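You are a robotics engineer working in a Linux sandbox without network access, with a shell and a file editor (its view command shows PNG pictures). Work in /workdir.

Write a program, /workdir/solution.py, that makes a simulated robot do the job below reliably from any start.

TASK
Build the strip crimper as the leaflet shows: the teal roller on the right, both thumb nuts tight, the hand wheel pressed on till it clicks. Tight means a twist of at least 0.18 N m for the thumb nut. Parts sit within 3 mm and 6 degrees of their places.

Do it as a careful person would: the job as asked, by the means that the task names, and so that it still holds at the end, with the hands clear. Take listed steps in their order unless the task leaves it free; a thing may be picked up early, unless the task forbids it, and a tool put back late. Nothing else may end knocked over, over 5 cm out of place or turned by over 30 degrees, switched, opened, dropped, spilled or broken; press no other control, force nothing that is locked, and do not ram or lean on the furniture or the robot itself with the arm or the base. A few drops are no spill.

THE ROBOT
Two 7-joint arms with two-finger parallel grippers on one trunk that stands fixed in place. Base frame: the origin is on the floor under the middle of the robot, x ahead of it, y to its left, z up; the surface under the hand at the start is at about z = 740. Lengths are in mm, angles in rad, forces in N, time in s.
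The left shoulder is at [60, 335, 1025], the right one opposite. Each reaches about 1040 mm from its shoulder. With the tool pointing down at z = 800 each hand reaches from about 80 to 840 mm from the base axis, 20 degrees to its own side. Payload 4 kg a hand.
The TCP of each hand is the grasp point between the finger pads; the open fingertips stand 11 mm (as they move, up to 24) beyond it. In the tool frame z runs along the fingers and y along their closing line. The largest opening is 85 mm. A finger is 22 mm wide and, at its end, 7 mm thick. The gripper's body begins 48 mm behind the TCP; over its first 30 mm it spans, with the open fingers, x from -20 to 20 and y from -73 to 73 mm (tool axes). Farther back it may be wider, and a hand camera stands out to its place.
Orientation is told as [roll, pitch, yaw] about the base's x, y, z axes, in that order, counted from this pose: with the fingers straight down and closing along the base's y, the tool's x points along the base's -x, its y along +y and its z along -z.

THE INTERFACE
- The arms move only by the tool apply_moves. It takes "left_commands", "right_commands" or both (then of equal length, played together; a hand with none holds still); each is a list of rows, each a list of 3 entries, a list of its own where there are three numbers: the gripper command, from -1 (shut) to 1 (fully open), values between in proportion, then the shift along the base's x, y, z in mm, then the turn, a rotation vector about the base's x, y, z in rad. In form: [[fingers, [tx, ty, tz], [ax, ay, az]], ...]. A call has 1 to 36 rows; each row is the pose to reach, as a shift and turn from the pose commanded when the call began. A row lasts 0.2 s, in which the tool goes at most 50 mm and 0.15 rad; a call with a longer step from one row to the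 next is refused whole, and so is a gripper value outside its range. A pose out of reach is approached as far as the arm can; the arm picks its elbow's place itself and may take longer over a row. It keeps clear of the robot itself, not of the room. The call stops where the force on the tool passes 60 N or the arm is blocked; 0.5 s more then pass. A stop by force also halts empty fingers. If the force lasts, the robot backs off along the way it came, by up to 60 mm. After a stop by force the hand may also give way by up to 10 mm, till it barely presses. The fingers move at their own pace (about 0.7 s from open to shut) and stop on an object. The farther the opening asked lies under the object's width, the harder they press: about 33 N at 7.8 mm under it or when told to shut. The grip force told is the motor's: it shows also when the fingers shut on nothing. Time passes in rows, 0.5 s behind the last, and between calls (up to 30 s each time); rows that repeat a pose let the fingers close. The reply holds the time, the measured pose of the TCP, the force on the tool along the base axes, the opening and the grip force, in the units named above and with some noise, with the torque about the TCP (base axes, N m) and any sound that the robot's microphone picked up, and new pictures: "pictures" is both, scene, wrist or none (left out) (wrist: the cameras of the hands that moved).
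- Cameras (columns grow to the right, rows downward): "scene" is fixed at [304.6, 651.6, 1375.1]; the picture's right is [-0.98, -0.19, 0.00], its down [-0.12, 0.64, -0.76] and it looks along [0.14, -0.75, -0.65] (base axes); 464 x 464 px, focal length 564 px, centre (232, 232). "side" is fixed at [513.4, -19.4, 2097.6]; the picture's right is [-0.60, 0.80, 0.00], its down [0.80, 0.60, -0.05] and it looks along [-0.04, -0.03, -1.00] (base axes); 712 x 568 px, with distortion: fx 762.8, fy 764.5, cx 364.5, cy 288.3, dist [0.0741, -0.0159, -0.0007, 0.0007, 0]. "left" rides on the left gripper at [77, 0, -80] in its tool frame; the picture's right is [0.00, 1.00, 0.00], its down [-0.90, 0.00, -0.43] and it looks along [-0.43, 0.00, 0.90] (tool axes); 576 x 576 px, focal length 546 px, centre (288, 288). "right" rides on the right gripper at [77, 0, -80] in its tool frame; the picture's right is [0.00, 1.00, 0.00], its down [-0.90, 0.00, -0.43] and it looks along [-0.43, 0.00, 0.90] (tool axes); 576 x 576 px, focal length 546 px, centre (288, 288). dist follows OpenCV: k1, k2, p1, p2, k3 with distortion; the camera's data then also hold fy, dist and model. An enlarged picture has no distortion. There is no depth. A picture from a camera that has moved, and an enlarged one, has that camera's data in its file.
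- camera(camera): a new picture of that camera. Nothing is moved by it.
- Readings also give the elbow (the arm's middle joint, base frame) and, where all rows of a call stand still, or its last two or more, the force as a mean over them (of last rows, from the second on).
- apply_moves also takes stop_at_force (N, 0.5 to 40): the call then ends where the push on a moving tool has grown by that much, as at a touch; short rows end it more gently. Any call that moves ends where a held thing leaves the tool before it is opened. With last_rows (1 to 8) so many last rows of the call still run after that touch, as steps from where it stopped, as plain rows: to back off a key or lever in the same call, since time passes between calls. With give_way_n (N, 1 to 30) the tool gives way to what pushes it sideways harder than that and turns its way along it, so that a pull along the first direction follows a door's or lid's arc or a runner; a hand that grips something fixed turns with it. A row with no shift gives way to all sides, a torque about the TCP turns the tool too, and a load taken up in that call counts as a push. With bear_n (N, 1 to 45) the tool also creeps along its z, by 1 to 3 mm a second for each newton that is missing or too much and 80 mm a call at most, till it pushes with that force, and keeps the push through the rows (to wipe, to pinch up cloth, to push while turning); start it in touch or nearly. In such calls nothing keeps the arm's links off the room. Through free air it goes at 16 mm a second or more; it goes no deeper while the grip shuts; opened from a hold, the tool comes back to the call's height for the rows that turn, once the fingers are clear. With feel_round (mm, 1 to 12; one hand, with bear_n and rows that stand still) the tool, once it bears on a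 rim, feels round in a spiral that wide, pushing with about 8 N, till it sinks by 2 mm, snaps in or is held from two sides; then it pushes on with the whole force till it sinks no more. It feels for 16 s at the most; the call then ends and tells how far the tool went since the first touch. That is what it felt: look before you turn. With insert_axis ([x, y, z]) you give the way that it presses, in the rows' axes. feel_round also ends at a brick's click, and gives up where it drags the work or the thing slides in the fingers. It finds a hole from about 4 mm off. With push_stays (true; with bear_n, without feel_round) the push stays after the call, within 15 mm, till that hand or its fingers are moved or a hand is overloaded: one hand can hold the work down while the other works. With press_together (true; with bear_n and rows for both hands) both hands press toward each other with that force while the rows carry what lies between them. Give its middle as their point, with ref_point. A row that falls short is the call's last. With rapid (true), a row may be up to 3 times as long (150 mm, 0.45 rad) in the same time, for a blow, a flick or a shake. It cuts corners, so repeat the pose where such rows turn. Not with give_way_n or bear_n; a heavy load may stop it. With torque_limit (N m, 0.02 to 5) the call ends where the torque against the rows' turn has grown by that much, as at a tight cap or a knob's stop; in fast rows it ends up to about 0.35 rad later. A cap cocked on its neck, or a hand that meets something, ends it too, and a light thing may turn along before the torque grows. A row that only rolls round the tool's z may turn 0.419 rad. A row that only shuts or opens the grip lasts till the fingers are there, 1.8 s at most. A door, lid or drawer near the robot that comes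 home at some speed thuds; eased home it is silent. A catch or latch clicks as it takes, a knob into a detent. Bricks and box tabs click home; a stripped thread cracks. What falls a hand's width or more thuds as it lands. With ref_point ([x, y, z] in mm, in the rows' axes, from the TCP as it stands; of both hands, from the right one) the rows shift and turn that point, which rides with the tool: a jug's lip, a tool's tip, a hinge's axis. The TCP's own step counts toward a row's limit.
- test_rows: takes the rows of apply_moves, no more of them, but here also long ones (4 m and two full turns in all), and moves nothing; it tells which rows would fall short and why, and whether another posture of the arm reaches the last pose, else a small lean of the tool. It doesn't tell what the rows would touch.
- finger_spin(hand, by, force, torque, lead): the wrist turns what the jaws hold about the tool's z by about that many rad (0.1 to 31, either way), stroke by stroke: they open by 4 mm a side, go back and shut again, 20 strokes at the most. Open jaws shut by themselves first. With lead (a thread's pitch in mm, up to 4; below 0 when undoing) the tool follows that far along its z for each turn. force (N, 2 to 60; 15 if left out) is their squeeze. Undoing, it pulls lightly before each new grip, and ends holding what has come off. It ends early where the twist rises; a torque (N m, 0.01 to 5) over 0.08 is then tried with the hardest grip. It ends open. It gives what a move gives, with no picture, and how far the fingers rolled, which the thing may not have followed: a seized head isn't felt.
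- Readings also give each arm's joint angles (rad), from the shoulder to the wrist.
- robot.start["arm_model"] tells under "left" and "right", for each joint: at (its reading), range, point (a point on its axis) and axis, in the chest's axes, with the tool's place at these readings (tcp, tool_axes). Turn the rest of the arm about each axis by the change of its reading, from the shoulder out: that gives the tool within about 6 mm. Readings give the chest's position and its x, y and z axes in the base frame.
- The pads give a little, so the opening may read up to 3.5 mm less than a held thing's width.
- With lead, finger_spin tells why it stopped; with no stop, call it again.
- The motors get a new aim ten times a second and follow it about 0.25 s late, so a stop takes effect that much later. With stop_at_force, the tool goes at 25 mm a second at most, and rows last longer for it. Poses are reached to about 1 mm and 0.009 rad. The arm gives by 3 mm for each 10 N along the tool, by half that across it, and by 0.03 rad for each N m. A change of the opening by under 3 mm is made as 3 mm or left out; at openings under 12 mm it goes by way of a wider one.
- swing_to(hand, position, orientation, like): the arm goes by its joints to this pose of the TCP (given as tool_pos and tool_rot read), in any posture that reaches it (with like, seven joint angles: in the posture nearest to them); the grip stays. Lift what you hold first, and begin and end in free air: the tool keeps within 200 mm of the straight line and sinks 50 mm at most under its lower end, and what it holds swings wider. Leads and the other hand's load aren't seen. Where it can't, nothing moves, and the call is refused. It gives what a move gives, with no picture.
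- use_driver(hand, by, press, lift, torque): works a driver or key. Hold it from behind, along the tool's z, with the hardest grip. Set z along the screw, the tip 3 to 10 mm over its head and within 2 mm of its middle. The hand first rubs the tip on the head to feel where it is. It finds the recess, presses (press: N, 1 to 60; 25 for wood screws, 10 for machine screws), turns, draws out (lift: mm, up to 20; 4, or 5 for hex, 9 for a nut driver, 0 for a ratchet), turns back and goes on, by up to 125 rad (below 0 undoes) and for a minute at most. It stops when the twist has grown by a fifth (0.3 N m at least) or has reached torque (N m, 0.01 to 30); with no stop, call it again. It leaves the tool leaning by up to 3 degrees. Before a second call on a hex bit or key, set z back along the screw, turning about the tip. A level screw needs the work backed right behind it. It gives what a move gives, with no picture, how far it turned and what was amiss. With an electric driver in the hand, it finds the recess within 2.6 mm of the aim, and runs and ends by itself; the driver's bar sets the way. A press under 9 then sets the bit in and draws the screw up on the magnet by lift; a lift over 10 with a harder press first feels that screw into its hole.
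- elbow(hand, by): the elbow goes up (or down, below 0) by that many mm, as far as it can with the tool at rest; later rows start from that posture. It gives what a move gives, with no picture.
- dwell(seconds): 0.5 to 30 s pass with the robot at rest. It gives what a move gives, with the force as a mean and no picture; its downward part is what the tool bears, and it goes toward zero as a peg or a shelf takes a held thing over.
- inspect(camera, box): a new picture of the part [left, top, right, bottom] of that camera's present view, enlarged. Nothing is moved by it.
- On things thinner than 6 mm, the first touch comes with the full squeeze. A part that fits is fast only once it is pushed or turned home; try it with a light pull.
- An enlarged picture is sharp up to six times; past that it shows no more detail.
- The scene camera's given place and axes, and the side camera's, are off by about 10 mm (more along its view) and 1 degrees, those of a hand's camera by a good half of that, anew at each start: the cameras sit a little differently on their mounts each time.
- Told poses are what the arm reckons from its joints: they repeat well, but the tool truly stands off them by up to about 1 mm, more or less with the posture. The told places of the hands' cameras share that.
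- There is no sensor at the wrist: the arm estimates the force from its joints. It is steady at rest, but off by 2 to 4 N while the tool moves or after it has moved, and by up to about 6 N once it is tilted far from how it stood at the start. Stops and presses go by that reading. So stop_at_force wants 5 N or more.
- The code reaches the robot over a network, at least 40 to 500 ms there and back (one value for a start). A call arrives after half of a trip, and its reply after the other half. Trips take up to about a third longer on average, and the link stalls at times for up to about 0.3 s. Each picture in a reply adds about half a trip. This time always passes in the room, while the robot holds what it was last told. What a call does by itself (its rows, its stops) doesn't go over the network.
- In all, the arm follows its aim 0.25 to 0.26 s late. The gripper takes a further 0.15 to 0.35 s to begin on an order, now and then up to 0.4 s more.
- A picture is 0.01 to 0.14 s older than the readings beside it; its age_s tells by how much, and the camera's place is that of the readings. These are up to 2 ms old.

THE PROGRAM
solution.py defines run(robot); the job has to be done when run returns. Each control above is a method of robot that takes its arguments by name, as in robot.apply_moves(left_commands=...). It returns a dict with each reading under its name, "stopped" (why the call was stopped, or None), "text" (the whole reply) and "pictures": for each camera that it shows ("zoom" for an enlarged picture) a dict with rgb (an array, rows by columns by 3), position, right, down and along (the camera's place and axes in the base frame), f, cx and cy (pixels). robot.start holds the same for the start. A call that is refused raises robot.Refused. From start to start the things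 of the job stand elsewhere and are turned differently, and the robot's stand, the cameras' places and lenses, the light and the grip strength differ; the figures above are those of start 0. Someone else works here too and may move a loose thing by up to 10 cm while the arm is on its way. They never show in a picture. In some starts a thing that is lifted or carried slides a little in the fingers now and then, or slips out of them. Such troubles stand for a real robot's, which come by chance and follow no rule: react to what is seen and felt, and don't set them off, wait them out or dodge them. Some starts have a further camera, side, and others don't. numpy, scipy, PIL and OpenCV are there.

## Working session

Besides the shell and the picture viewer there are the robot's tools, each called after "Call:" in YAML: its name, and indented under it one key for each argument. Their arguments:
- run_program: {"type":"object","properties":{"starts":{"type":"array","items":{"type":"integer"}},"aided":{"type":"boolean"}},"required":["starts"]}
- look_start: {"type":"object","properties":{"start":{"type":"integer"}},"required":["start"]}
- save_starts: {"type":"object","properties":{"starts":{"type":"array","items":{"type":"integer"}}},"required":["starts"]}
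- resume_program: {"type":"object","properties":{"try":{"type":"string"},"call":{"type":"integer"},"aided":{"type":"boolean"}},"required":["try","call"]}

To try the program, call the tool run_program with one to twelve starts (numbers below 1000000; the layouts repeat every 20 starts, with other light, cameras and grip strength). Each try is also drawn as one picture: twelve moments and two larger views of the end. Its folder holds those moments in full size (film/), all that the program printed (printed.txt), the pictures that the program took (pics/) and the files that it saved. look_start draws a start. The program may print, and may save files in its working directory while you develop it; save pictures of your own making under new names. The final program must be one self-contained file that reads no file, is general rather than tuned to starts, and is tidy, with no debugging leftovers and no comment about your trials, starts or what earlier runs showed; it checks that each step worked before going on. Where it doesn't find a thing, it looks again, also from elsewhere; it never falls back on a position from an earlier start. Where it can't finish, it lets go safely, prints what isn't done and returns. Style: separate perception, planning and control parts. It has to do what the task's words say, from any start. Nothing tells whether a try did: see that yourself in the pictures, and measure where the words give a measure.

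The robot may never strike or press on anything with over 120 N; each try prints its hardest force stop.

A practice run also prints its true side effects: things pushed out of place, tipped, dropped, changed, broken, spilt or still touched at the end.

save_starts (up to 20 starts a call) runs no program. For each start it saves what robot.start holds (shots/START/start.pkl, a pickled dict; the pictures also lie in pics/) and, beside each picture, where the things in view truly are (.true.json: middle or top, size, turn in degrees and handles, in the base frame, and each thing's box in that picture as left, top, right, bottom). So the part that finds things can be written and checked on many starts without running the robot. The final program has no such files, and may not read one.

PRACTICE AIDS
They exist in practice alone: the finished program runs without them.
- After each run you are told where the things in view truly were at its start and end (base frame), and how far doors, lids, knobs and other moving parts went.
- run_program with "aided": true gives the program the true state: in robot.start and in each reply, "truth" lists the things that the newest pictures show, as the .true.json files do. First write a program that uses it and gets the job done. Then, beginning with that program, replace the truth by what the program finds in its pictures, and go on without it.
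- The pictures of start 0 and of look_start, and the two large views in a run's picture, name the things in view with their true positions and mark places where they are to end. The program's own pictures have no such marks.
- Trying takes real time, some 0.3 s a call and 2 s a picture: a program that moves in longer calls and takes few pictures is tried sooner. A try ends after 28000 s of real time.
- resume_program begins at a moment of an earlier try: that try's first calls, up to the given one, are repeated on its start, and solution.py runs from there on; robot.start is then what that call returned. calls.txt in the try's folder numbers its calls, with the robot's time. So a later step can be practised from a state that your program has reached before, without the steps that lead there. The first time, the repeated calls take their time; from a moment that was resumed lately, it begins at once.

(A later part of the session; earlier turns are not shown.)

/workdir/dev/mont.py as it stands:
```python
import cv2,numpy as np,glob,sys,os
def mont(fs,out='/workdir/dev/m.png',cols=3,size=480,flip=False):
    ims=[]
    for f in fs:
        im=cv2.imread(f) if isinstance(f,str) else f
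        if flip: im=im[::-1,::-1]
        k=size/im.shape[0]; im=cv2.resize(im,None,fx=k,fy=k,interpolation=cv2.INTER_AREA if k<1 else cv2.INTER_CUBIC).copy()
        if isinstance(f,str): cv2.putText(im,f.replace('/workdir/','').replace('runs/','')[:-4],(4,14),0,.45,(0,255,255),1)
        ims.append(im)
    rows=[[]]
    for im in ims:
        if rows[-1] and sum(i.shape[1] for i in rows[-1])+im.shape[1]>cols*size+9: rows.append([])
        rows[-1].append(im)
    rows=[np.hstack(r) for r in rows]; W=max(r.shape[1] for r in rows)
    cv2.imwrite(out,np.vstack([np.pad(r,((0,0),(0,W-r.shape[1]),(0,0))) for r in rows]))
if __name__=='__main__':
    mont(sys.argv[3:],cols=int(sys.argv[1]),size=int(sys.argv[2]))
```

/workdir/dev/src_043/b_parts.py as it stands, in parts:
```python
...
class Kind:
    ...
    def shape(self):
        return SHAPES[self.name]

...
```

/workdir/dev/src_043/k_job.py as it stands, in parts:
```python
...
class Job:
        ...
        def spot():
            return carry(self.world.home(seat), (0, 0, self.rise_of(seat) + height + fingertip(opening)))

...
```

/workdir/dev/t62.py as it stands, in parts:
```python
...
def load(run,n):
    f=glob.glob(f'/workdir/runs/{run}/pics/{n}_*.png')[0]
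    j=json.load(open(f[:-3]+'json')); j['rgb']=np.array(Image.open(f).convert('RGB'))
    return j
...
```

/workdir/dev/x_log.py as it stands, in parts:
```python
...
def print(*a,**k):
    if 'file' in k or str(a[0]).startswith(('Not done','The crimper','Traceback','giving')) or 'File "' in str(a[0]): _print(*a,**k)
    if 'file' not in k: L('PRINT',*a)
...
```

Call:
run_program:
  starts: [5053,8400,8421,8442,8463,8484,8505,8526,8547,8568,8589,8610]

```text
start 5053: the program ran to its end; ended at 1851 s after 759 calls; force stops 0; side effects: none; picture: runs/043_start5053/film.png
truly, at the start (base frame, mm): crimper base middle [482.0, -46.0, 775.0], turned -101.0 degrees; axle pin middle [574.0, 231.0, 772.0], turned -92.0 degrees; thick washer middle [570.0, 138.0, 758.0], turned -92.0 degrees; spacer middle [684.0, -365.0, 753.0], turned 94.0 degrees; slotted strip guide middle [433.0, 227.0, 767.0], turned -92.0 degrees; axle pin middle [572.0, 186.0, 772.0], turned -92.0 degrees; thick washer middle [569.0, 100.0, 758.0], turned -92.0 degrees; spacer middle [495.0, -315.0, 761.0], turned -90.0 degrees; slotted strip guide middle [356.0, 154.0, 746.0], turned -95.0 degrees; short fluted roller middle [461.0, 357.0, 751.0], turned -48.0 degrees; necked fluted roller middle [523.0, 117.0, 771.0], turned 176.0 degrees; top plate middle [565.0, -330.0, 762.0], turned -90.0 degrees; thumb nut middle [382.0, -283.0, 750.0], turned 145.0 degrees; thumb nut middle [430.0, -324.0, 754.0], turned -90.0 degrees; hand wheel middle [455.0, -388.0, 759.0], turned -90.0 degrees; board of rollers middle [501.0, 174.0, 751.0], turned -92.0 degrees
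truly, at the end (base frame, mm): crimper base middle [482.0, -46.0, 775.0], turned -101.0 degrees; axle pin middle [479.0, -62.0, 773.0], turned -133.0 degrees; thick washer middle [486.0, -28.0, 766.0], turned 151.0 degrees; spacer middle [471.0, -102.0, 777.0], turned -126.0 degrees; slotted strip guide middle [447.0, -38.0, 768.0], turned -101.0 degrees; axle pin middle [485.0, -29.0, 773.0], turned -119.0 degrees; thick washer middle [479.0, -62.0, 766.0], turned -134.0 degrees; spacer middle [494.0, 11.0, 777.0], turned -41.0 degrees; slotted strip guide middle [517.0, -53.0, 768.0], turned 79.0 degrees; short fluted roller middle [485.0, -29.0, 779.0], turned -127.0 degrees; necked fluted roller middle [479.0, -63.0, 791.0], turned 117.0 degrees; top plate middle [481.0, -46.0, 793.0], turned -101.0 degrees; thumb nut middle [471.0, -103.0, 802.0], turned -104.0 degrees; thumb nut middle [493.0, 11.0, 802.0], turned -104.0 degrees; hand wheel middle [479.0, -63.0, 816.0], turned -51.0 degrees; board of frame parts middle [500.0, -330.0, 750.0], turned -90.0 degrees
left thumb nut: the nut is no longer where it was
The crimper is built.

start 8400: the program ran to its end; ended at 1528 s after 659 calls; force stops 0; side effects: none; picture: runs/043_start8400/film.png
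truly, at the start (base frame, mm): crimper base middle [446.0, 4.0, 775.0], turned -102.0 degrees; axle pin middle [515.0, 289.0, 772.0], turned -94.0 degrees; thick washer middle [508.0, 195.0, 758.0], turned -94.0 degrees; spacer middle [599.0, -300.0, 753.0], turned 151.0 degrees; slotted strip guide middle [375.0, 289.0, 767.0], turned -94.0 degrees; axle pin middle [512.0, 244.0, 772.0], turned -94.0 degrees; thick washer middle [506.0, 157.0, 758.0], turned -94.0 degrees; spacer middle [445.0, -265.0, 761.0], turned -90.0 degrees; slotted strip guide middle [580.0, 161.0, 746.0], turned -69.0 degrees; short fluted roller middle [565.0, 265.0, 756.0], turned -71.0 degrees; necked fluted roller middle [414.0, 154.0, 771.0], turned -12.0 degrees; top plate middle [515.0, -280.0, 762.0], turned -90.0 degrees; thumb nut middle [303.0, -181.0, 746.0], turned -80.0 degrees; thumb nut middle [297.0, -350.0, 746.0], turned 167.0 degrees; hand wheel middle [405.0, -338.0, 759.0], turned -90.0 degrees; board of frame parts middle [450.0, -280.0, 750.0], turned -90.0 degrees
truly, at the end (base frame, mm): crimper base middle [446.0, 4.0, 775.0], turned -101.0 degrees; axle pin middle [443.0, -13.0, 773.0], turned -151.0 degrees; thick washer middle [443.0, -13.0, 766.0], turned -77.0 degrees; spacer middle [458.0, 61.0, 777.0], turned -146.0 degrees; slotted strip guide middle [481.0, -4.0, 768.0], turned -101.0 degrees; axle pin middle [449.0, 21.0, 773.0], turned -121.0 degrees; thick washer middle [449.0, 21.0, 766.0], turned -62.0 degrees; spacer middle [435.0, -53.0, 777.0], turned -56.0 degrees; slotted strip guide middle [411.0, 11.0, 768.0], turned 79.0 degrees; short fluted roller middle [449.0, 21.0, 779.0], turned -153.0 degrees; necked fluted roller middle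 [443.0, -13.0, 791.0], turned -11.0 degrees; top plate middle [446.0, 4.0, 793.0], turned -101.0 degrees; thumb nut middle [457.0, 61.0, 802.0], turned -87.0 degrees; thumb nut middle [434.0, -53.0, 802.0], turned -171.0 degrees; hand wheel middle [443.0, -13.0, 816.0], turned -51.0 degrees; board of frame parts middle [450.0, -280.0, 750.0], turned -90.0 degrees
The crimper is built.

start 8421: the program ran to its end; ended at 1554 s after 642 calls; force stops 0; side effects: none; picture: runs/043_start8421/film.png
truly, at the start (base frame, mm): crimper base middle [385.0, 17.0, 775.0], turned -122.0 degrees; axle pin middle [470.0, 340.0, 772.0], turned -90.0 degrees; thick washer middle [470.0, 246.0, 758.0], turned -90.0 degrees; spacer middle [604.0, -264.0, 753.0], turned -10.0 degrees; slotted strip guide middle [330.0, 330.0, 767.0], turned -90.0 degrees; axle pin middle [470.0, 295.0, 772.0], turned -90.0 degrees; thick washer middle [470.0, 208.0, 758.0], turned -90.0 degrees; spacer middle [395.0, -215.0, 761.0], turned -90.0 degrees; slotted strip guide middle [242.0, -28.0, 759.0], turned 170.0 degrees; short fluted roller middle [584.0, 362.0, 751.0], turned 58.0 degrees; necked fluted roller middle [412.0, 212.0, 771.0], turned -47.0 degrees; top plate middle [465.0, -230.0, 762.0], turned -90.0 degrees; thumb nut middle [242.0, -87.0, 746.0], turned 129.0 degrees; thumb nut middle [233.0, -159.0, 746.0], turned 172.0 degrees; hand wheel middle [355.0, -288.0, 759.0], turned -90.0 degrees; board of rollers middle [400.0, 280.0, 751.0], turned -90.0 degrees
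truly, at the end (base frame, mm): crimper base middle [384.0, 16.0, 775.0], turned -123.0 degrees; axle pin middle [393.0, 31.0, 773.0], turned 177.0 degrees; thick washer middle [393.0, 31.0, 766.0], turned -77.0 degrees; spacer middle [415.0, 65.0, 777.0], turned 1.0 degrees; slotted strip guide middle [354.0, 36.0, 768.0], turned -122.0 degrees; axle pin middle [374.0, 2.0, 773.0], turned 175.0 degrees; thick washer middle [375.0, 2.0, 766.0], turned -171.0 degrees; spacer middle [352.0, -32.0, 777.0], turned -47.0 degrees; slotted strip guide middle [414.0, -3.0, 768.0], turned -123.0 degrees; short fluted roller middle [393.0, 31.0, 779.0], turned -43.0 degrees; necked fluted roller middle [374.0, 2.0, 791.0], turned -147.0 degrees; top plate middle [383.0, 16.0, 793.0], turned -124.0 degrees; thumb nut middle [415.0, 65.0, 802.0], turned 126.0 degrees; thumb nut middle [352.0, -32.0, 802.0], turned -169.0 degrees; hand wheel middle [374.0, 2.0, 816.0], turned -73.0 degrees; board of rollers middle [400.0, 280.0, 751.0], turned -90.0 degrees
left spacer: the spacer is no longer where it was
The crimper is built.

start 8442: the program ran to its end; ended at 1427 s after 570 calls; force stops 0; side effects: none; picture: runs/043_start8442/film.png
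truly, at the start (base frame, mm): crimper base middle [435.0, -127.0, 775.0], turned -69.0 degrees; axle pin middle [508.0, 184.0, 772.0], turned -96.0 degrees; thick washer middle [498.0, 90.0, 758.0], turned -96.0 degrees; spacer middle [378.0, -508.0, 753.0], turned -101.0 degrees; slotted strip guide middle [368.0, 189.0, 767.0], turned -96.0 degrees; axle pin middle [504.0, 139.0, 772.0], turned -96.0 degrees; thick washer middle [494.0, 52.0, 758.0], turned -96.0 degrees; spacer middle [445.0, -365.0, 761.0], turned -90.0 degrees; slotted strip guide middle [601.0, 89.0, 759.0], turned -84.0 degrees; short fluted roller middle [454.0, 210.0, 759.0], turned -157.0 degrees; necked fluted roller middle [385.0, 58.0, 771.0], turned 177.0 degrees; top plate middle [515.0, -380.0, 762.0], turned -90.0 degrees; thumb nut middle [273.0, -220.0, 746.0], turned 144.0 degrees; thumb nut middle [380.0, -374.0, 754.0], turned -90.0 degrees; hand wheel middle [307.0, -376.0, 751.0], turned -179.0 degrees; board of frame parts middle [450.0, -380.0, 750.0], turned -90.0 degrees
truly, at the end (base frame, mm): crimper base middle [435.0, -127.0, 775.0], turned -69.0 degrees; axle pin middle [429.0, -110.0, 773.0], turned -134.0 degrees; thick washer middle [441.0, -142.0, 766.0], turned -60.0 degrees; spacer middle [456.0, -180.0, 777.0], turned 8.0 degrees; slotted strip guide middle [469.0, -114.0, 768.0], turned -69.0 degrees; axle pin middle [441.0, -142.0, 773.0], turned -119.0 degrees; thick washer middle [429.0, -110.0, 766.0], turned -61.0 degrees; spacer middle [414.0, -72.0, 777.0], turned -9.0 degrees; slotted strip guide middle [402.0, -140.0, 768.0], turned 111.0 degrees; short fluted roller middle [429.0, -111.0, 779.0], turned 162.0 degrees; necked fluted roller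 middle [442.0, -142.0, 791.0], turned 147.0 degrees; top plate middle [435.0, -127.0, 793.0], turned -69.0 degrees; thumb nut middle [414.0, -72.0, 802.0], turned 136.0 degrees; thumb nut middle [456.0, -181.0, 802.0], turned -98.0 degrees; hand wheel middle [442.0, -142.0, 816.0], turned -139.0 degrees; board of frame parts middle [450.0, -380.0, 750.0], turned -90.0 degrees
The crimper is built.

start 8463: the program ran to its end; ended at 1491 s after 621 calls; force stops 0; side effects: none; picture: runs/043_start8463/film.png
truly, at the start (base frame, mm): crimper base middle [486.0, -63.0, 775.0], turned -94.0 degrees; axle pin middle [502.0, 247.0, 772.0], turned -100.0 degrees; thick washer middle [485.0, 155.0, 758.0], turned -100.0 degrees; spacer middle [323.0, -326.0, 748.0], turned -82.0 degrees; slotted strip guide middle [362.0, 262.0, 767.0], turned -100.0 degrees; axle pin middle [494.0, 203.0, 772.0], turned -100.0 degrees; thick washer middle [479.0, 117.0, 758.0], turned -100.0 degrees; spacer middle [445.0, -303.0, 761.0], turned -83.0 degrees; slotted strip guide middle [597.0, 278.0, 759.0], turned 46.0 degrees; short fluted roller middle [403.0, 275.0, 759.0], turned 171.0 degrees; necked fluted roller middle [408.0, 112.0, 771.0], turned 20.0 degrees; top plate middle [517.0, -310.0, 762.0], turned -83.0 degrees; thumb nut middle [296.0, -153.0, 746.0], turned 172.0 degrees; thumb nut middle [290.0, -369.0, 746.0], turned -170.0 degrees; hand wheel middle [414.0, -381.0, 759.0], turned -83.0 degrees; board of rollers middle [422.0, 200.0, 751.0], turned -100.0 degrees
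truly, at the end (base frame, mm): crimper base middle [486.0, -63.0, 775.0], turned -94.0 degrees; axle pin middle [485.0, -80.0, 773.0], turned -148.0 degrees; thick washer middle [484.0, -81.0, 766.0], turned -73.0 degrees; spacer middle [481.0, -121.0, 777.0], turned -167.0 degrees; slotted strip guide middle [450.0, -61.0, 768.0], turned 86.0 degrees; axle pin middle [487.0, -46.0, 773.0], turned -148.0 degrees; thick washer middle [487.0, -46.0, 766.0], turned -58.0 degrees; spacer middle [490.0, -6.0, 777.0], turned -26.0 degrees; slotted strip guide middle [522.0, -66.0, 768.0], turned 86.0 degrees; short fluted roller middle [487.0, -46.0, 779.0], turned 112.0 degrees; necked fluted roller middle [485.0, -80.0, 791.0], turned -30.0 degrees; top plate middle [486.0, -63.0, 793.0], turned -94.0 degrees; thumb nut middle [490.0, -6.0, 802.0], turned 165.0 degrees; thumb nut middle [482.0, -121.0, 802.0], turned -131.0 degrees; hand wheel middle [485.0, -80.0, 816.0], turned -43.0 degrees; board of frame parts middle [452.0, -318.0, 750.0], turned -83.0 degrees
The crimper is built.

start 8484: the program ran to its end; ended at 1502 s after 586 calls; force stops 0; side effects: none; picture: runs/043_start8484/film.png
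truly, at the start (base frame, mm): crimper base middle [477.0, 15.0, 775.0], turned -96.0 degrees; axle pin middle [518.0, 353.0, 772.0], turned -77.0 degrees; thick washer middle [538.0, 261.0, 758.0], turned -77.0 degrees; spacer middle [617.0, -237.0, 753.0], turned -112.0 degrees; slotted strip guide middle [383.0, 313.0, 767.0], turned -77.0 degrees; axle pin middle [527.0, 309.0, 772.0], turned -77.0 degrees; thick washer middle [546.0, 224.0, 758.0], turned -77.0 degrees; spacer middle [445.0, -215.0, 761.0], turned -90.0 degrees; slotted strip guide middle [401.0, 364.0, 767.0], turned 23.0 degrees; short fluted roller middle [571.0, 354.0, 756.0], turned 52.0 degrees; necked fluted roller middle [499.0, 214.0, 771.0], turned -73.0 degrees; top plate middle [515.0, -230.0, 762.0], turned -90.0 degrees; thumb nut middle [333.0, -195.0, 751.0], turned 172.0 degrees; thumb nut middle [293.0, -210.0, 746.0], turned -80.0 degrees; hand wheel middle [405.0, -288.0, 759.0], turned -90.0 degrees; board of frame parts middle [450.0, -230.0, 750.0], turned -90.0 degrees
truly, at the end (base frame, mm): crimper base middle [476.0, 15.0, 775.0], turned -97.0 degrees; axle pin middle [478.0, 33.0, 773.0], turned -113.0 degrees; thick washer middle [478.0, 33.0, 766.0], turned 80.0 degrees; spacer middle [483.0, 73.0, 777.0], turned -74.0 degrees; slotted strip guide middle [512.0, 11.0, 768.0], turned -97.0 degrees; axle pin middle [475.0, -1.0, 773.0], turned -130.0 degrees; thick washer middle [475.0, -2.0, 766.0], turned -129.0 degrees; spacer middle [470.0, -42.0, 777.0], turned -36.0 degrees; slotted strip guide middle [441.0, 19.0, 768.0], turned 84.0 degrees; short fluted roller middle [479.0, 33.0, 779.0], turned -45.0 degrees; necked fluted roller middle [475.0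, -1.0, 791.0], turned -136.0 degrees; top plate middle [477.0, 16.0, 793.0], turned -97.0 degrees; thumb nut middle [470.0, -42.0, 802.0], turned 99.0 degrees; thumb nut middle [483.0, 73.0, 802.0], turned -132.0 degrees; hand wheel middle [475.0, -1.0, 816.0], turned -46.0 degrees; board of rollers middle [462.0, 279.0, 751.0], turned -77.0 degrees
The crimper is built.

start 8505: the program ran to its end; ended at 1705 s after 609 calls; force stops 0; side effects: none; picture: runs/043_start8505/film.png
truly, at the start (base frame, mm): crimper base middle [390.0, -125.0, 775.0], turned -64.0 degrees; axle pin middle [450.0, 205.0, 772.0], turned -86.0 degrees; thick washer middle [456.0, 111.0, 758.0], turned -86.0 degrees; spacer middle [294.0, -383.0, 761.0], turned 121.0 degrees; slotted strip guide middle [311.0, 185.0, 767.0], turned -86.0 degrees; axle pin middle [453.0, 160.0, 772.0], turned -86.0 degrees; thick washer middle [459.0, 73.0, 758.0], turned -86.0 degrees; spacer middle [393.0, -364.0, 761.0], turned -90.0 degrees; slotted strip guide middle [538.0, 97.0, 759.0], turned -83.0 degrees; short fluted roller middle [270.0, 246.0, 755.0], turned 9.0 degrees; necked fluted roller middle [370.0, 57.0, 771.0], turned 102.0 degrees; top plate middle [463.0, -379.0, 762.0], turned -90.0 degrees; thumb nut middle [254.0, -246.0, 746.0], turned -68.0 degrees; thumb nut middle [236.0, -296.0, 746.0], turned 106.0 degrees; hand wheel middle [354.0, -437.0, 759.0], turned -90.0 degrees; board of rollers middle [384.0, 140.0, 751.0], turned -86.0 degrees
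truly, at the end (base frame, mm): crimper base middle [390.0, -125.0, 775.0], turned -64.0 degrees; axle pin middle [397.0, -140.0, 773.0], turned -121.0 degrees; thick washer middle [398.0, -140.0, 766.0], turned -63.0 degrees; spacer middle [415.0, -177.0, 777.0], turned 102.0 degrees; slotted strip guide middle [358.0, -140.0, 768.0], turned -64.0 degrees; axle pin middle [383.0, -109.0, 773.0], turned -106.0 degrees; thick washer middle [383.0, -109.0, 766.0], turned -60.0 degrees; spacer middle [365.0, -73.0, 777.0], turned -4.0 degrees; slotted strip guide middle [423.0, -109.0, 768.0], turned -64.0 degrees; short fluted roller middle [383.0, -109.0, 779.0], turned -136.0 degrees; necked fluted roller middle [398.0, -140.0, 791.0], turned -12.0 degrees; top plate middle [390.0, -125.0, 793.0], turned -64.0 degrees; thumb nut middle [365.0, -72.0, 802.0], turned -68.0 degrees; thumb nut middle [415.0, -177.0, 802.0], turned 90.0 degrees; hand wheel middle [398.0, -140.0, 816.0], turned -14.0 degrees; board of frame parts middle [398.0, -379.0, 750.0], turned -90.0 degrees
The crimper is built.

start 8526: the program ran to its end; ended at 1609 s after 583 calls; force stops 0; side effects: none; picture: runs/043_start8526/film.png
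truly, at the start (base frame, mm): crimper base middle [485.0, -177.0, 775.0], turned -86.0 degrees; axle pin middle [525.0, 139.0, 772.0], turned -93.0 degrees; thick washer middle [519.0, 45.0, 758.0], turned -93.0 degrees; spacer middle [289.0, -273.0, 753.0], turned 174.0 degrees; slotted strip guide middle [384.0, 137.0, 767.0], turned -93.0 degrees; axle pin middle [522.0, 94.0, 772.0], turned -93.0 degrees; thick washer middle [517.0, 7.0, 758.0], turned -93.0 degrees; spacer middle [445.0, -415.0, 761.0], turned -90.0 degrees; slotted strip guide middle [292.0, 82.0, 759.0], turned -61.0 degrees; short fluted roller middle [499.0, 191.0, 756.0], turned 142.0 degrees; necked fluted roller middle [453.0, 1.0, 771.0], turned -66.0 degrees; top plate middle [515.0, -430.0, 762.0], turned -90.0 degrees; thumb nut middle [285.0, -320.0, 746.0], turned 17.0 degrees; thumb nut middle [314.0, -400.0, 746.0], turned 127.0 degrees; hand wheel middle [405.0, -488.0, 759.0], turned -90.0 degrees; board of rollers middle [451.0, 83.0, 751.0], turned -93.0 degrees
truly, at the end (base frame, mm): crimper base middle [485.0, -178.0, 775.0], turned -87.0 degrees; axle pin middle [486.0, -195.0, 773.0], turned -120.0 degrees; thick washer middle [484.0, -161.0, 766.0], turned -120.0 degrees; spacer middle [489.0, -236.0, 777.0], turned 99.0 degrees; slotted strip guide middle [449.0, -180.0, 768.0], turned -86.0 degrees; axle pin middle [485.0, -161.0, 773.0], turned -120.0 degrees; thick washer middle [486.0, -195.0, 766.0], turned -121.0 degrees; spacer middle [481.0, -120.0, 777.0], turned -13.0 degrees; slotted strip guide middle [521.0, -175.0, 768.0], turned -86.0 degrees; short fluted roller middle [485.0, -161.0, 779.0], turned -5.0 degrees; necked fluted roller middle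 [486.0, -194.0, 791.0], turned -34.0 degrees; top plate middle [485.0, -178.0, 793.0], turned -87.0 degrees; thumb nut middle [489.0, -236.0, 802.0], turned 38.0 degrees; thumb nut middle [482.0, -120.0, 802.0], turned 150.0 degrees; hand wheel middle [486.0, -194.0, 816.0], turned -37.0 degrees; board of frame parts middle [450.0, -430.0, 750.0], turned -90.0 degrees
The crimper is built.

start 8547: the program ran to its end; ended at 1729 s after 699 calls; force stops 0; side effects: none; picture: runs/043_start8547/film.png
truly, at the start (base frame, mm): crimper base middle [568.0, -17.0, 775.0], turned -65.0 degrees; axle pin middle [620.0, 290.0, 772.0], turned -90.0 degrees; thick washer middle [620.0, 196.0, 758.0], turned -90.0 degrees; spacer middle [398.0, 99.0, 753.0], turned 34.0 degrees; slotted strip guide middle [480.0, 280.0, 767.0], turned -90.0 degrees; axle pin middle [620.0, 245.0, 772.0], turned -90.0 degrees; thick washer middle [620.0, 158.0, 758.0], turned -90.0 degrees; spacer middle [545.0, -265.0, 761.0], turned -90.0 degrees; slotted strip guide middle [406.0, 148.0, 759.0], turned -168.0 degrees; short fluted roller middle [673.0, 221.0, 756.0], turned -51.0 degrees; necked fluted roller middle [559.0, 193.0, 771.0], turned -143.0 degrees; top plate middle [615.0, -280.0, 762.0], turned -90.0 degrees; thumb nut middle [392.0, -239.0, 746.0], turned -159.0 degrees; thumb nut middle [432.0, -321.0, 750.0], turned 0.0 degrees; hand wheel middle [505.0, -338.0, 759.0], turned -90.0 degrees; board of frame parts middle [550.0, -280.0, 750.0], turned -90.0 degrees
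truly, at the end (base frame, mm): crimper base middle [567.0, -17.0, 775.0], turned -65.0 degrees; axle pin middle [560.0, -1.0, 773.0], turned 36.0 degrees; thick washer middle [560.0, -2.0, 766.0], turned -97.0 degrees; spacer middle [592.0, -69.0, 777.0], turned 75.0 degrees; slotted strip guide middle [600.0, -2.0, 768.0], turned -65.0 degrees; axle pin middle [575.0, -33.0, 773.0], turned -109.0 degrees; thick washer middle [575.0, -34.0, 766.0], turned -35.0 degrees; spacer middle [543.0, 36.0, 777.0], turned -20.0 degrees; slotted strip guide middle [535.0, -32.0, 768.0], turned 115.0 degrees; short fluted roller middle [561.0, -1.0, 779.0], turned -113.0 degrees; necked fluted roller middle [575.0, -33.0, 791.0], turned 173.0 degrees; top plate middle [568.0, -17.0, 793.0], turned -65.0 degrees; thumb nut middle [543.0, 35.0, 802.0], turned -160.0 degrees; thumb nut middle [592.0, -70.0, 802.0], turned 106.0 degrees; hand wheel middle [575.0, -33.0, 816.0], turned -15.0 degrees; board of frame parts middle [550.0, -280.0, 750.0], turned -90.0 degrees
left washer: the left washer does not go home
hand wheel: the right arm was stopped: stopped in row 5 (right hand): the held thing left the tool; the commanded pose is now the measured one
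The crimper is built.

start 8568: the program ran to its end; ended at 1498 s after 632 calls; force stops 0; side effects: none; picture: runs/043_start8568/film.png
truly, at the start (base frame, mm): crimper base middle [462.0, -10.0, 775.0], turned -68.0 degrees; axle pin middle [511.0, 288.0, 772.0], turned -90.0 degrees; thick washer middle [511.0, 194.0, 758.0], turned -90.0 degrees; spacer middle [577.0, -361.0, 748.0], turned -88.0 degrees; slotted strip guide middle [371.0, 280.0, 767.0], turned -90.0 degrees; axle pin middle [511.0, 243.0, 772.0], turned -90.0 degrees; thick washer middle [510.0, 156.0, 758.0], turned -90.0 degrees; spacer middle [445.0, -265.0, 761.0], turned -90.0 degrees; slotted strip guide middle [625.0, 218.0, 759.0], turned 59.0 degrees; short fluted roller middle [515.0, 386.0, 751.0], turned -64.0 degrees; necked fluted roller middle [434.0, 284.0, 771.0], turned -168.0 degrees; top plate middle [515.0, -280.0, 762.0], turned -90.0 degrees; thumb nut middle [287.0, -147.0, 746.0], turned -18.0 degrees; thumb nut middle [303.0, -201.0, 746.0], turned 71.0 degrees; hand wheel middle [302.0, -347.0, 751.0], turned -156.0 degrees; board of rollers middle [441.0, 229.0, 751.0], turned -90.0 degrees
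truly, at the end (base frame, mm): crimper base middle [460.0, -12.0, 775.0], turned -70.0 degrees; axle pin middle [466.0, -27.0, 773.0], turned -130.0 degrees; thick washer middle [466.0, -27.0, 766.0], turned -40.0 degrees; spacer middle [480.0, -66.0, 777.0], turned 25.0 degrees; slotted strip guide middle [494.0, 1.0, 768.0], turned -70.0 degrees; axle pin middle [454.0, 5.0, 773.0], turned -115.0 degrees; thick washer middle [454.0, 5.0, 766.0], turned -40.0 degrees; spacer middle [440.0, 43.0, 777.0], turned -24.0 degrees; slotted strip guide middle [427.0, -24.0, 768.0], turned 110.0 degrees; short fluted roller middle [454.0, 5.0, 779.0], turned -121.0 degrees; necked fluted roller middle [466.0, -27.0, 791.0], turned 149.0 degrees; top plate middle [460.0, -11.0, 793.0], turned -70.0 degrees; thumb nut middle [440.0, 43.0, 802.0], turned -34.0 degrees; thumb nut middle [480.0, -66.0, 802.0], turned 66.0 degrees; hand wheel middle [466.0, -27.0, 816.0], turned -140.0 degrees; board of frame parts middle [450.0, -280.0, 750.0], turned -90.0 degrees
The crimper is built.

start 8589: the program ran to its end; ended at 1391 s after 581 calls; force stops 0; side effects: none; picture: runs/043_start8589/film.png
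truly, at the start (base frame, mm): crimper base middle [557.0, -1.0, 775.0], turned -115.0 degrees; axle pin middle [597.0, 290.0, 772.0], turned -89.0 degrees; thick washer middle [600.0, 196.0, 758.0], turned -89.0 degrees; spacer middle [658.0, -368.0, 761.0], turned 145.0 degrees; slotted strip guide middle [458.0, 276.0, 767.0], turned -89.0 degrees; axle pin middle [598.0, 245.0, 772.0], turned -89.0 degrees; thick washer middle [601.0, 158.0, 758.0], turned -89.0 degrees; spacer middle [545.0, -265.0, 761.0], turned -90.0 degrees; slotted strip guide middle [743.0, 365.0, 759.0], turned 110.0 degrees; short fluted roller middle [582.0, 337.0, 757.0], turned 99.0 degrees; necked fluted roller middle [527.0, 180.0, 771.0], turned -89.0 degrees; top plate middle [615.0, -280.0, 762.0], turned -90.0 degrees; thumb nut middle [387.0, -166.0, 746.0], turned -118.0 degrees; thumb nut middle [480.0, -274.0, 754.0], turned -90.0 degrees; hand wheel middle [394.0, -306.0, 751.0], turned -101.0 degrees; board of rollers middle [529.0, 228.0, 751.0], turned -89.0 degrees
truly, at the end (base frame, mm): crimper base middle [557.0, -1.0, 775.0], turned -116.0 degrees; axle pin middle [565.0, 14.0, 773.0], turned -114.0 degrees; thick washer middle [550.0, -17.0, 766.0], turned -99.0 degrees; spacer middle [582.0, 51.0, 777.0], turned -150.0 degrees; slotted strip guide middle [590.0, -17.0, 768.0], turned -116.0 degrees; axle pin middle [550.0, -16.0, 773.0], turned -115.0 degrees; spacer middle [532.0, -53.0, 777.0], turned -71.0 degrees; slotted strip guide middle [525.0, 14.0, 768.0], turned 65.0 degrees; short fluted roller middle [565.0, 14.0, 779.0], turned -88.0 degrees; necked fluted roller middle [551.0, -16.0, 791.0], turned 172.0 degrees; top plate middle [558.0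, -1.0, 793.0], turned -116.0 degrees; thumb nut middle [532.0, -53.0, 802.0], turned -111.0 degrees; thumb nut middle [582.0, 51.0, 802.0], turned -97.0 degrees; hand wheel middle [551.0, -16.0, 816.0], turned -65.0 degrees; board of frame parts middle [550.0, -280.0, 750.0], turned -90.0 degrees; board of rollers middle [529.0, 228.0, 751.0], turned -89.0 degrees
The crimper is built.

start 8610: the program ran to its end; ended at 1649 s after 668 calls; force stops 0; side effects: none; picture: runs/043_start8610/film.png
truly, at the start (base frame, mm): crimper base middle [510.0, -100.0, 775.0], turned -94.0 degrees; axle pin middle [554.0, 225.0, 772.0], turned -89.0 degrees; thick washer middle [556.0, 131.0, 758.0], turned -89.0 degrees; spacer middle [345.0, -170.0, 753.0], turned 132.0 degrees; slotted strip guide middle [414.0, 212.0, 767.0], turned -89.0 degrees; axle pin middle [555.0, 180.0, 772.0], turned -89.0 degrees; thick washer middle [556.0, 93.0, 758.0], turned -89.0 degrees; spacer middle [498.0, -312.0, 761.0], turned -93.0 degrees; slotted strip guide middle [342.0, 288.0, 759.0], turned 28.0 degrees; short fluted roller middle [739.0, 224.0, 751.0], turned -6.0 degrees; necked fluted roller middle [508.0, 102.0, 771.0], turned -13.0 degrees; top plate middle [568.0, -330.0, 762.0], turned -93.0 degrees; thumb nut middle [390.0, -252.0, 751.0], turned -158.0 degrees; thumb nut middle [339.0, -367.0, 746.0], turned -25.0 degrees; hand wheel middle [455.0, -383.0, 759.0], turned -93.0 degrees; board of frame parts middle [503.0, -327.0, 750.0], turned -93.0 degrees
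truly, at the end (base frame, mm): crimper base middle [510.0, -100.0, 775.0], turned -94.0 degrees; axle pin middle [509.0, -117.0, 773.0], turned -139.0 degrees; thick washer middle [512.0, -83.0, 766.0], turned -33.0 degrees; spacer middle [515.0, -42.0, 777.0], turned 127.0 degrees; slotted strip guide middle [547.0, -102.0, 768.0], turned -94.0 degrees; axle pin middle [512.0, -83.0, 773.0], turned -139.0 degrees; thick washer middle [509.0, -117.0, 766.0], turned -126.0 degrees; slotted strip guide middle [474.0, -97.0, 768.0], turned -94.0 degrees; short fluted roller middle [512.0, -83.0, 779.0], turned 37.0 degrees; necked fluted roller middle [509.0, -117.0, 791.0], turned -66.0 degrees; top plate middle [510.0, -100.0, 793.0], turned -94.0 degrees; thumb nut middle [506.0, -158.0, 802.0], turned 130.0 degrees; thumb nut middle [515.0, -42.0, 802.0], turned -10.0 degrees; hand wheel middle [509.0, -117.0, 816.0], turned -44.0 degrees; board of frame parts middle [503.0, -327.0, 750.0], turned -93.0 degrees; board of rollers middle [485.0, 163.0, 751.0], turned -89.0 degrees
left thumb nut: the nut is no longer where it was
The crimper is built.
```

```bash
cd /workdir/dev; cat > t65.py <<'E'
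import glob,json,sys,numpy as np,cv2
from mont import mont
def near(run,spot,r):
    out=[]
    for f in sorted(glob.glob(f'/workdir/runs/{run}/pics/*_zoom.json')):
        j=json.load(open(f)); p,a,rr,d=(np.array(j[k]) for k in('position','along','right','down'))
        h,w=cv2.imread(f[:-4]+'png').shape[:2]
        ray=a+rr*(w/2-j['cx'])/j['f']+d*(h/2-j['cy'])/j['f']; q=p+ray*(spot[2]-p[2])/ray[2]
        if np.linalg.norm(q-spot)<r and p[2]>900: out.append(f[:-4]+'png')
    return out
a=near('043_start8589',np.array([565,14,766.]),9); b=near('043_start8610',np.array([506,-158,777.]),9); c=near('043_start8547',np.array([560,-1,775.]),22)
for l in (a,b,c): print([f.split('/')[-1][:3] for f in l])
mont(a[:4]+b[:2]+c[:12],cols=6,size=230)
E
python t65.py
```

```text
['243', '293', '353']
['497']
['222', '230', '274', '285', '296', '337', '345', '360', '391', '400', '417', '439', '497', '543', '547']
```

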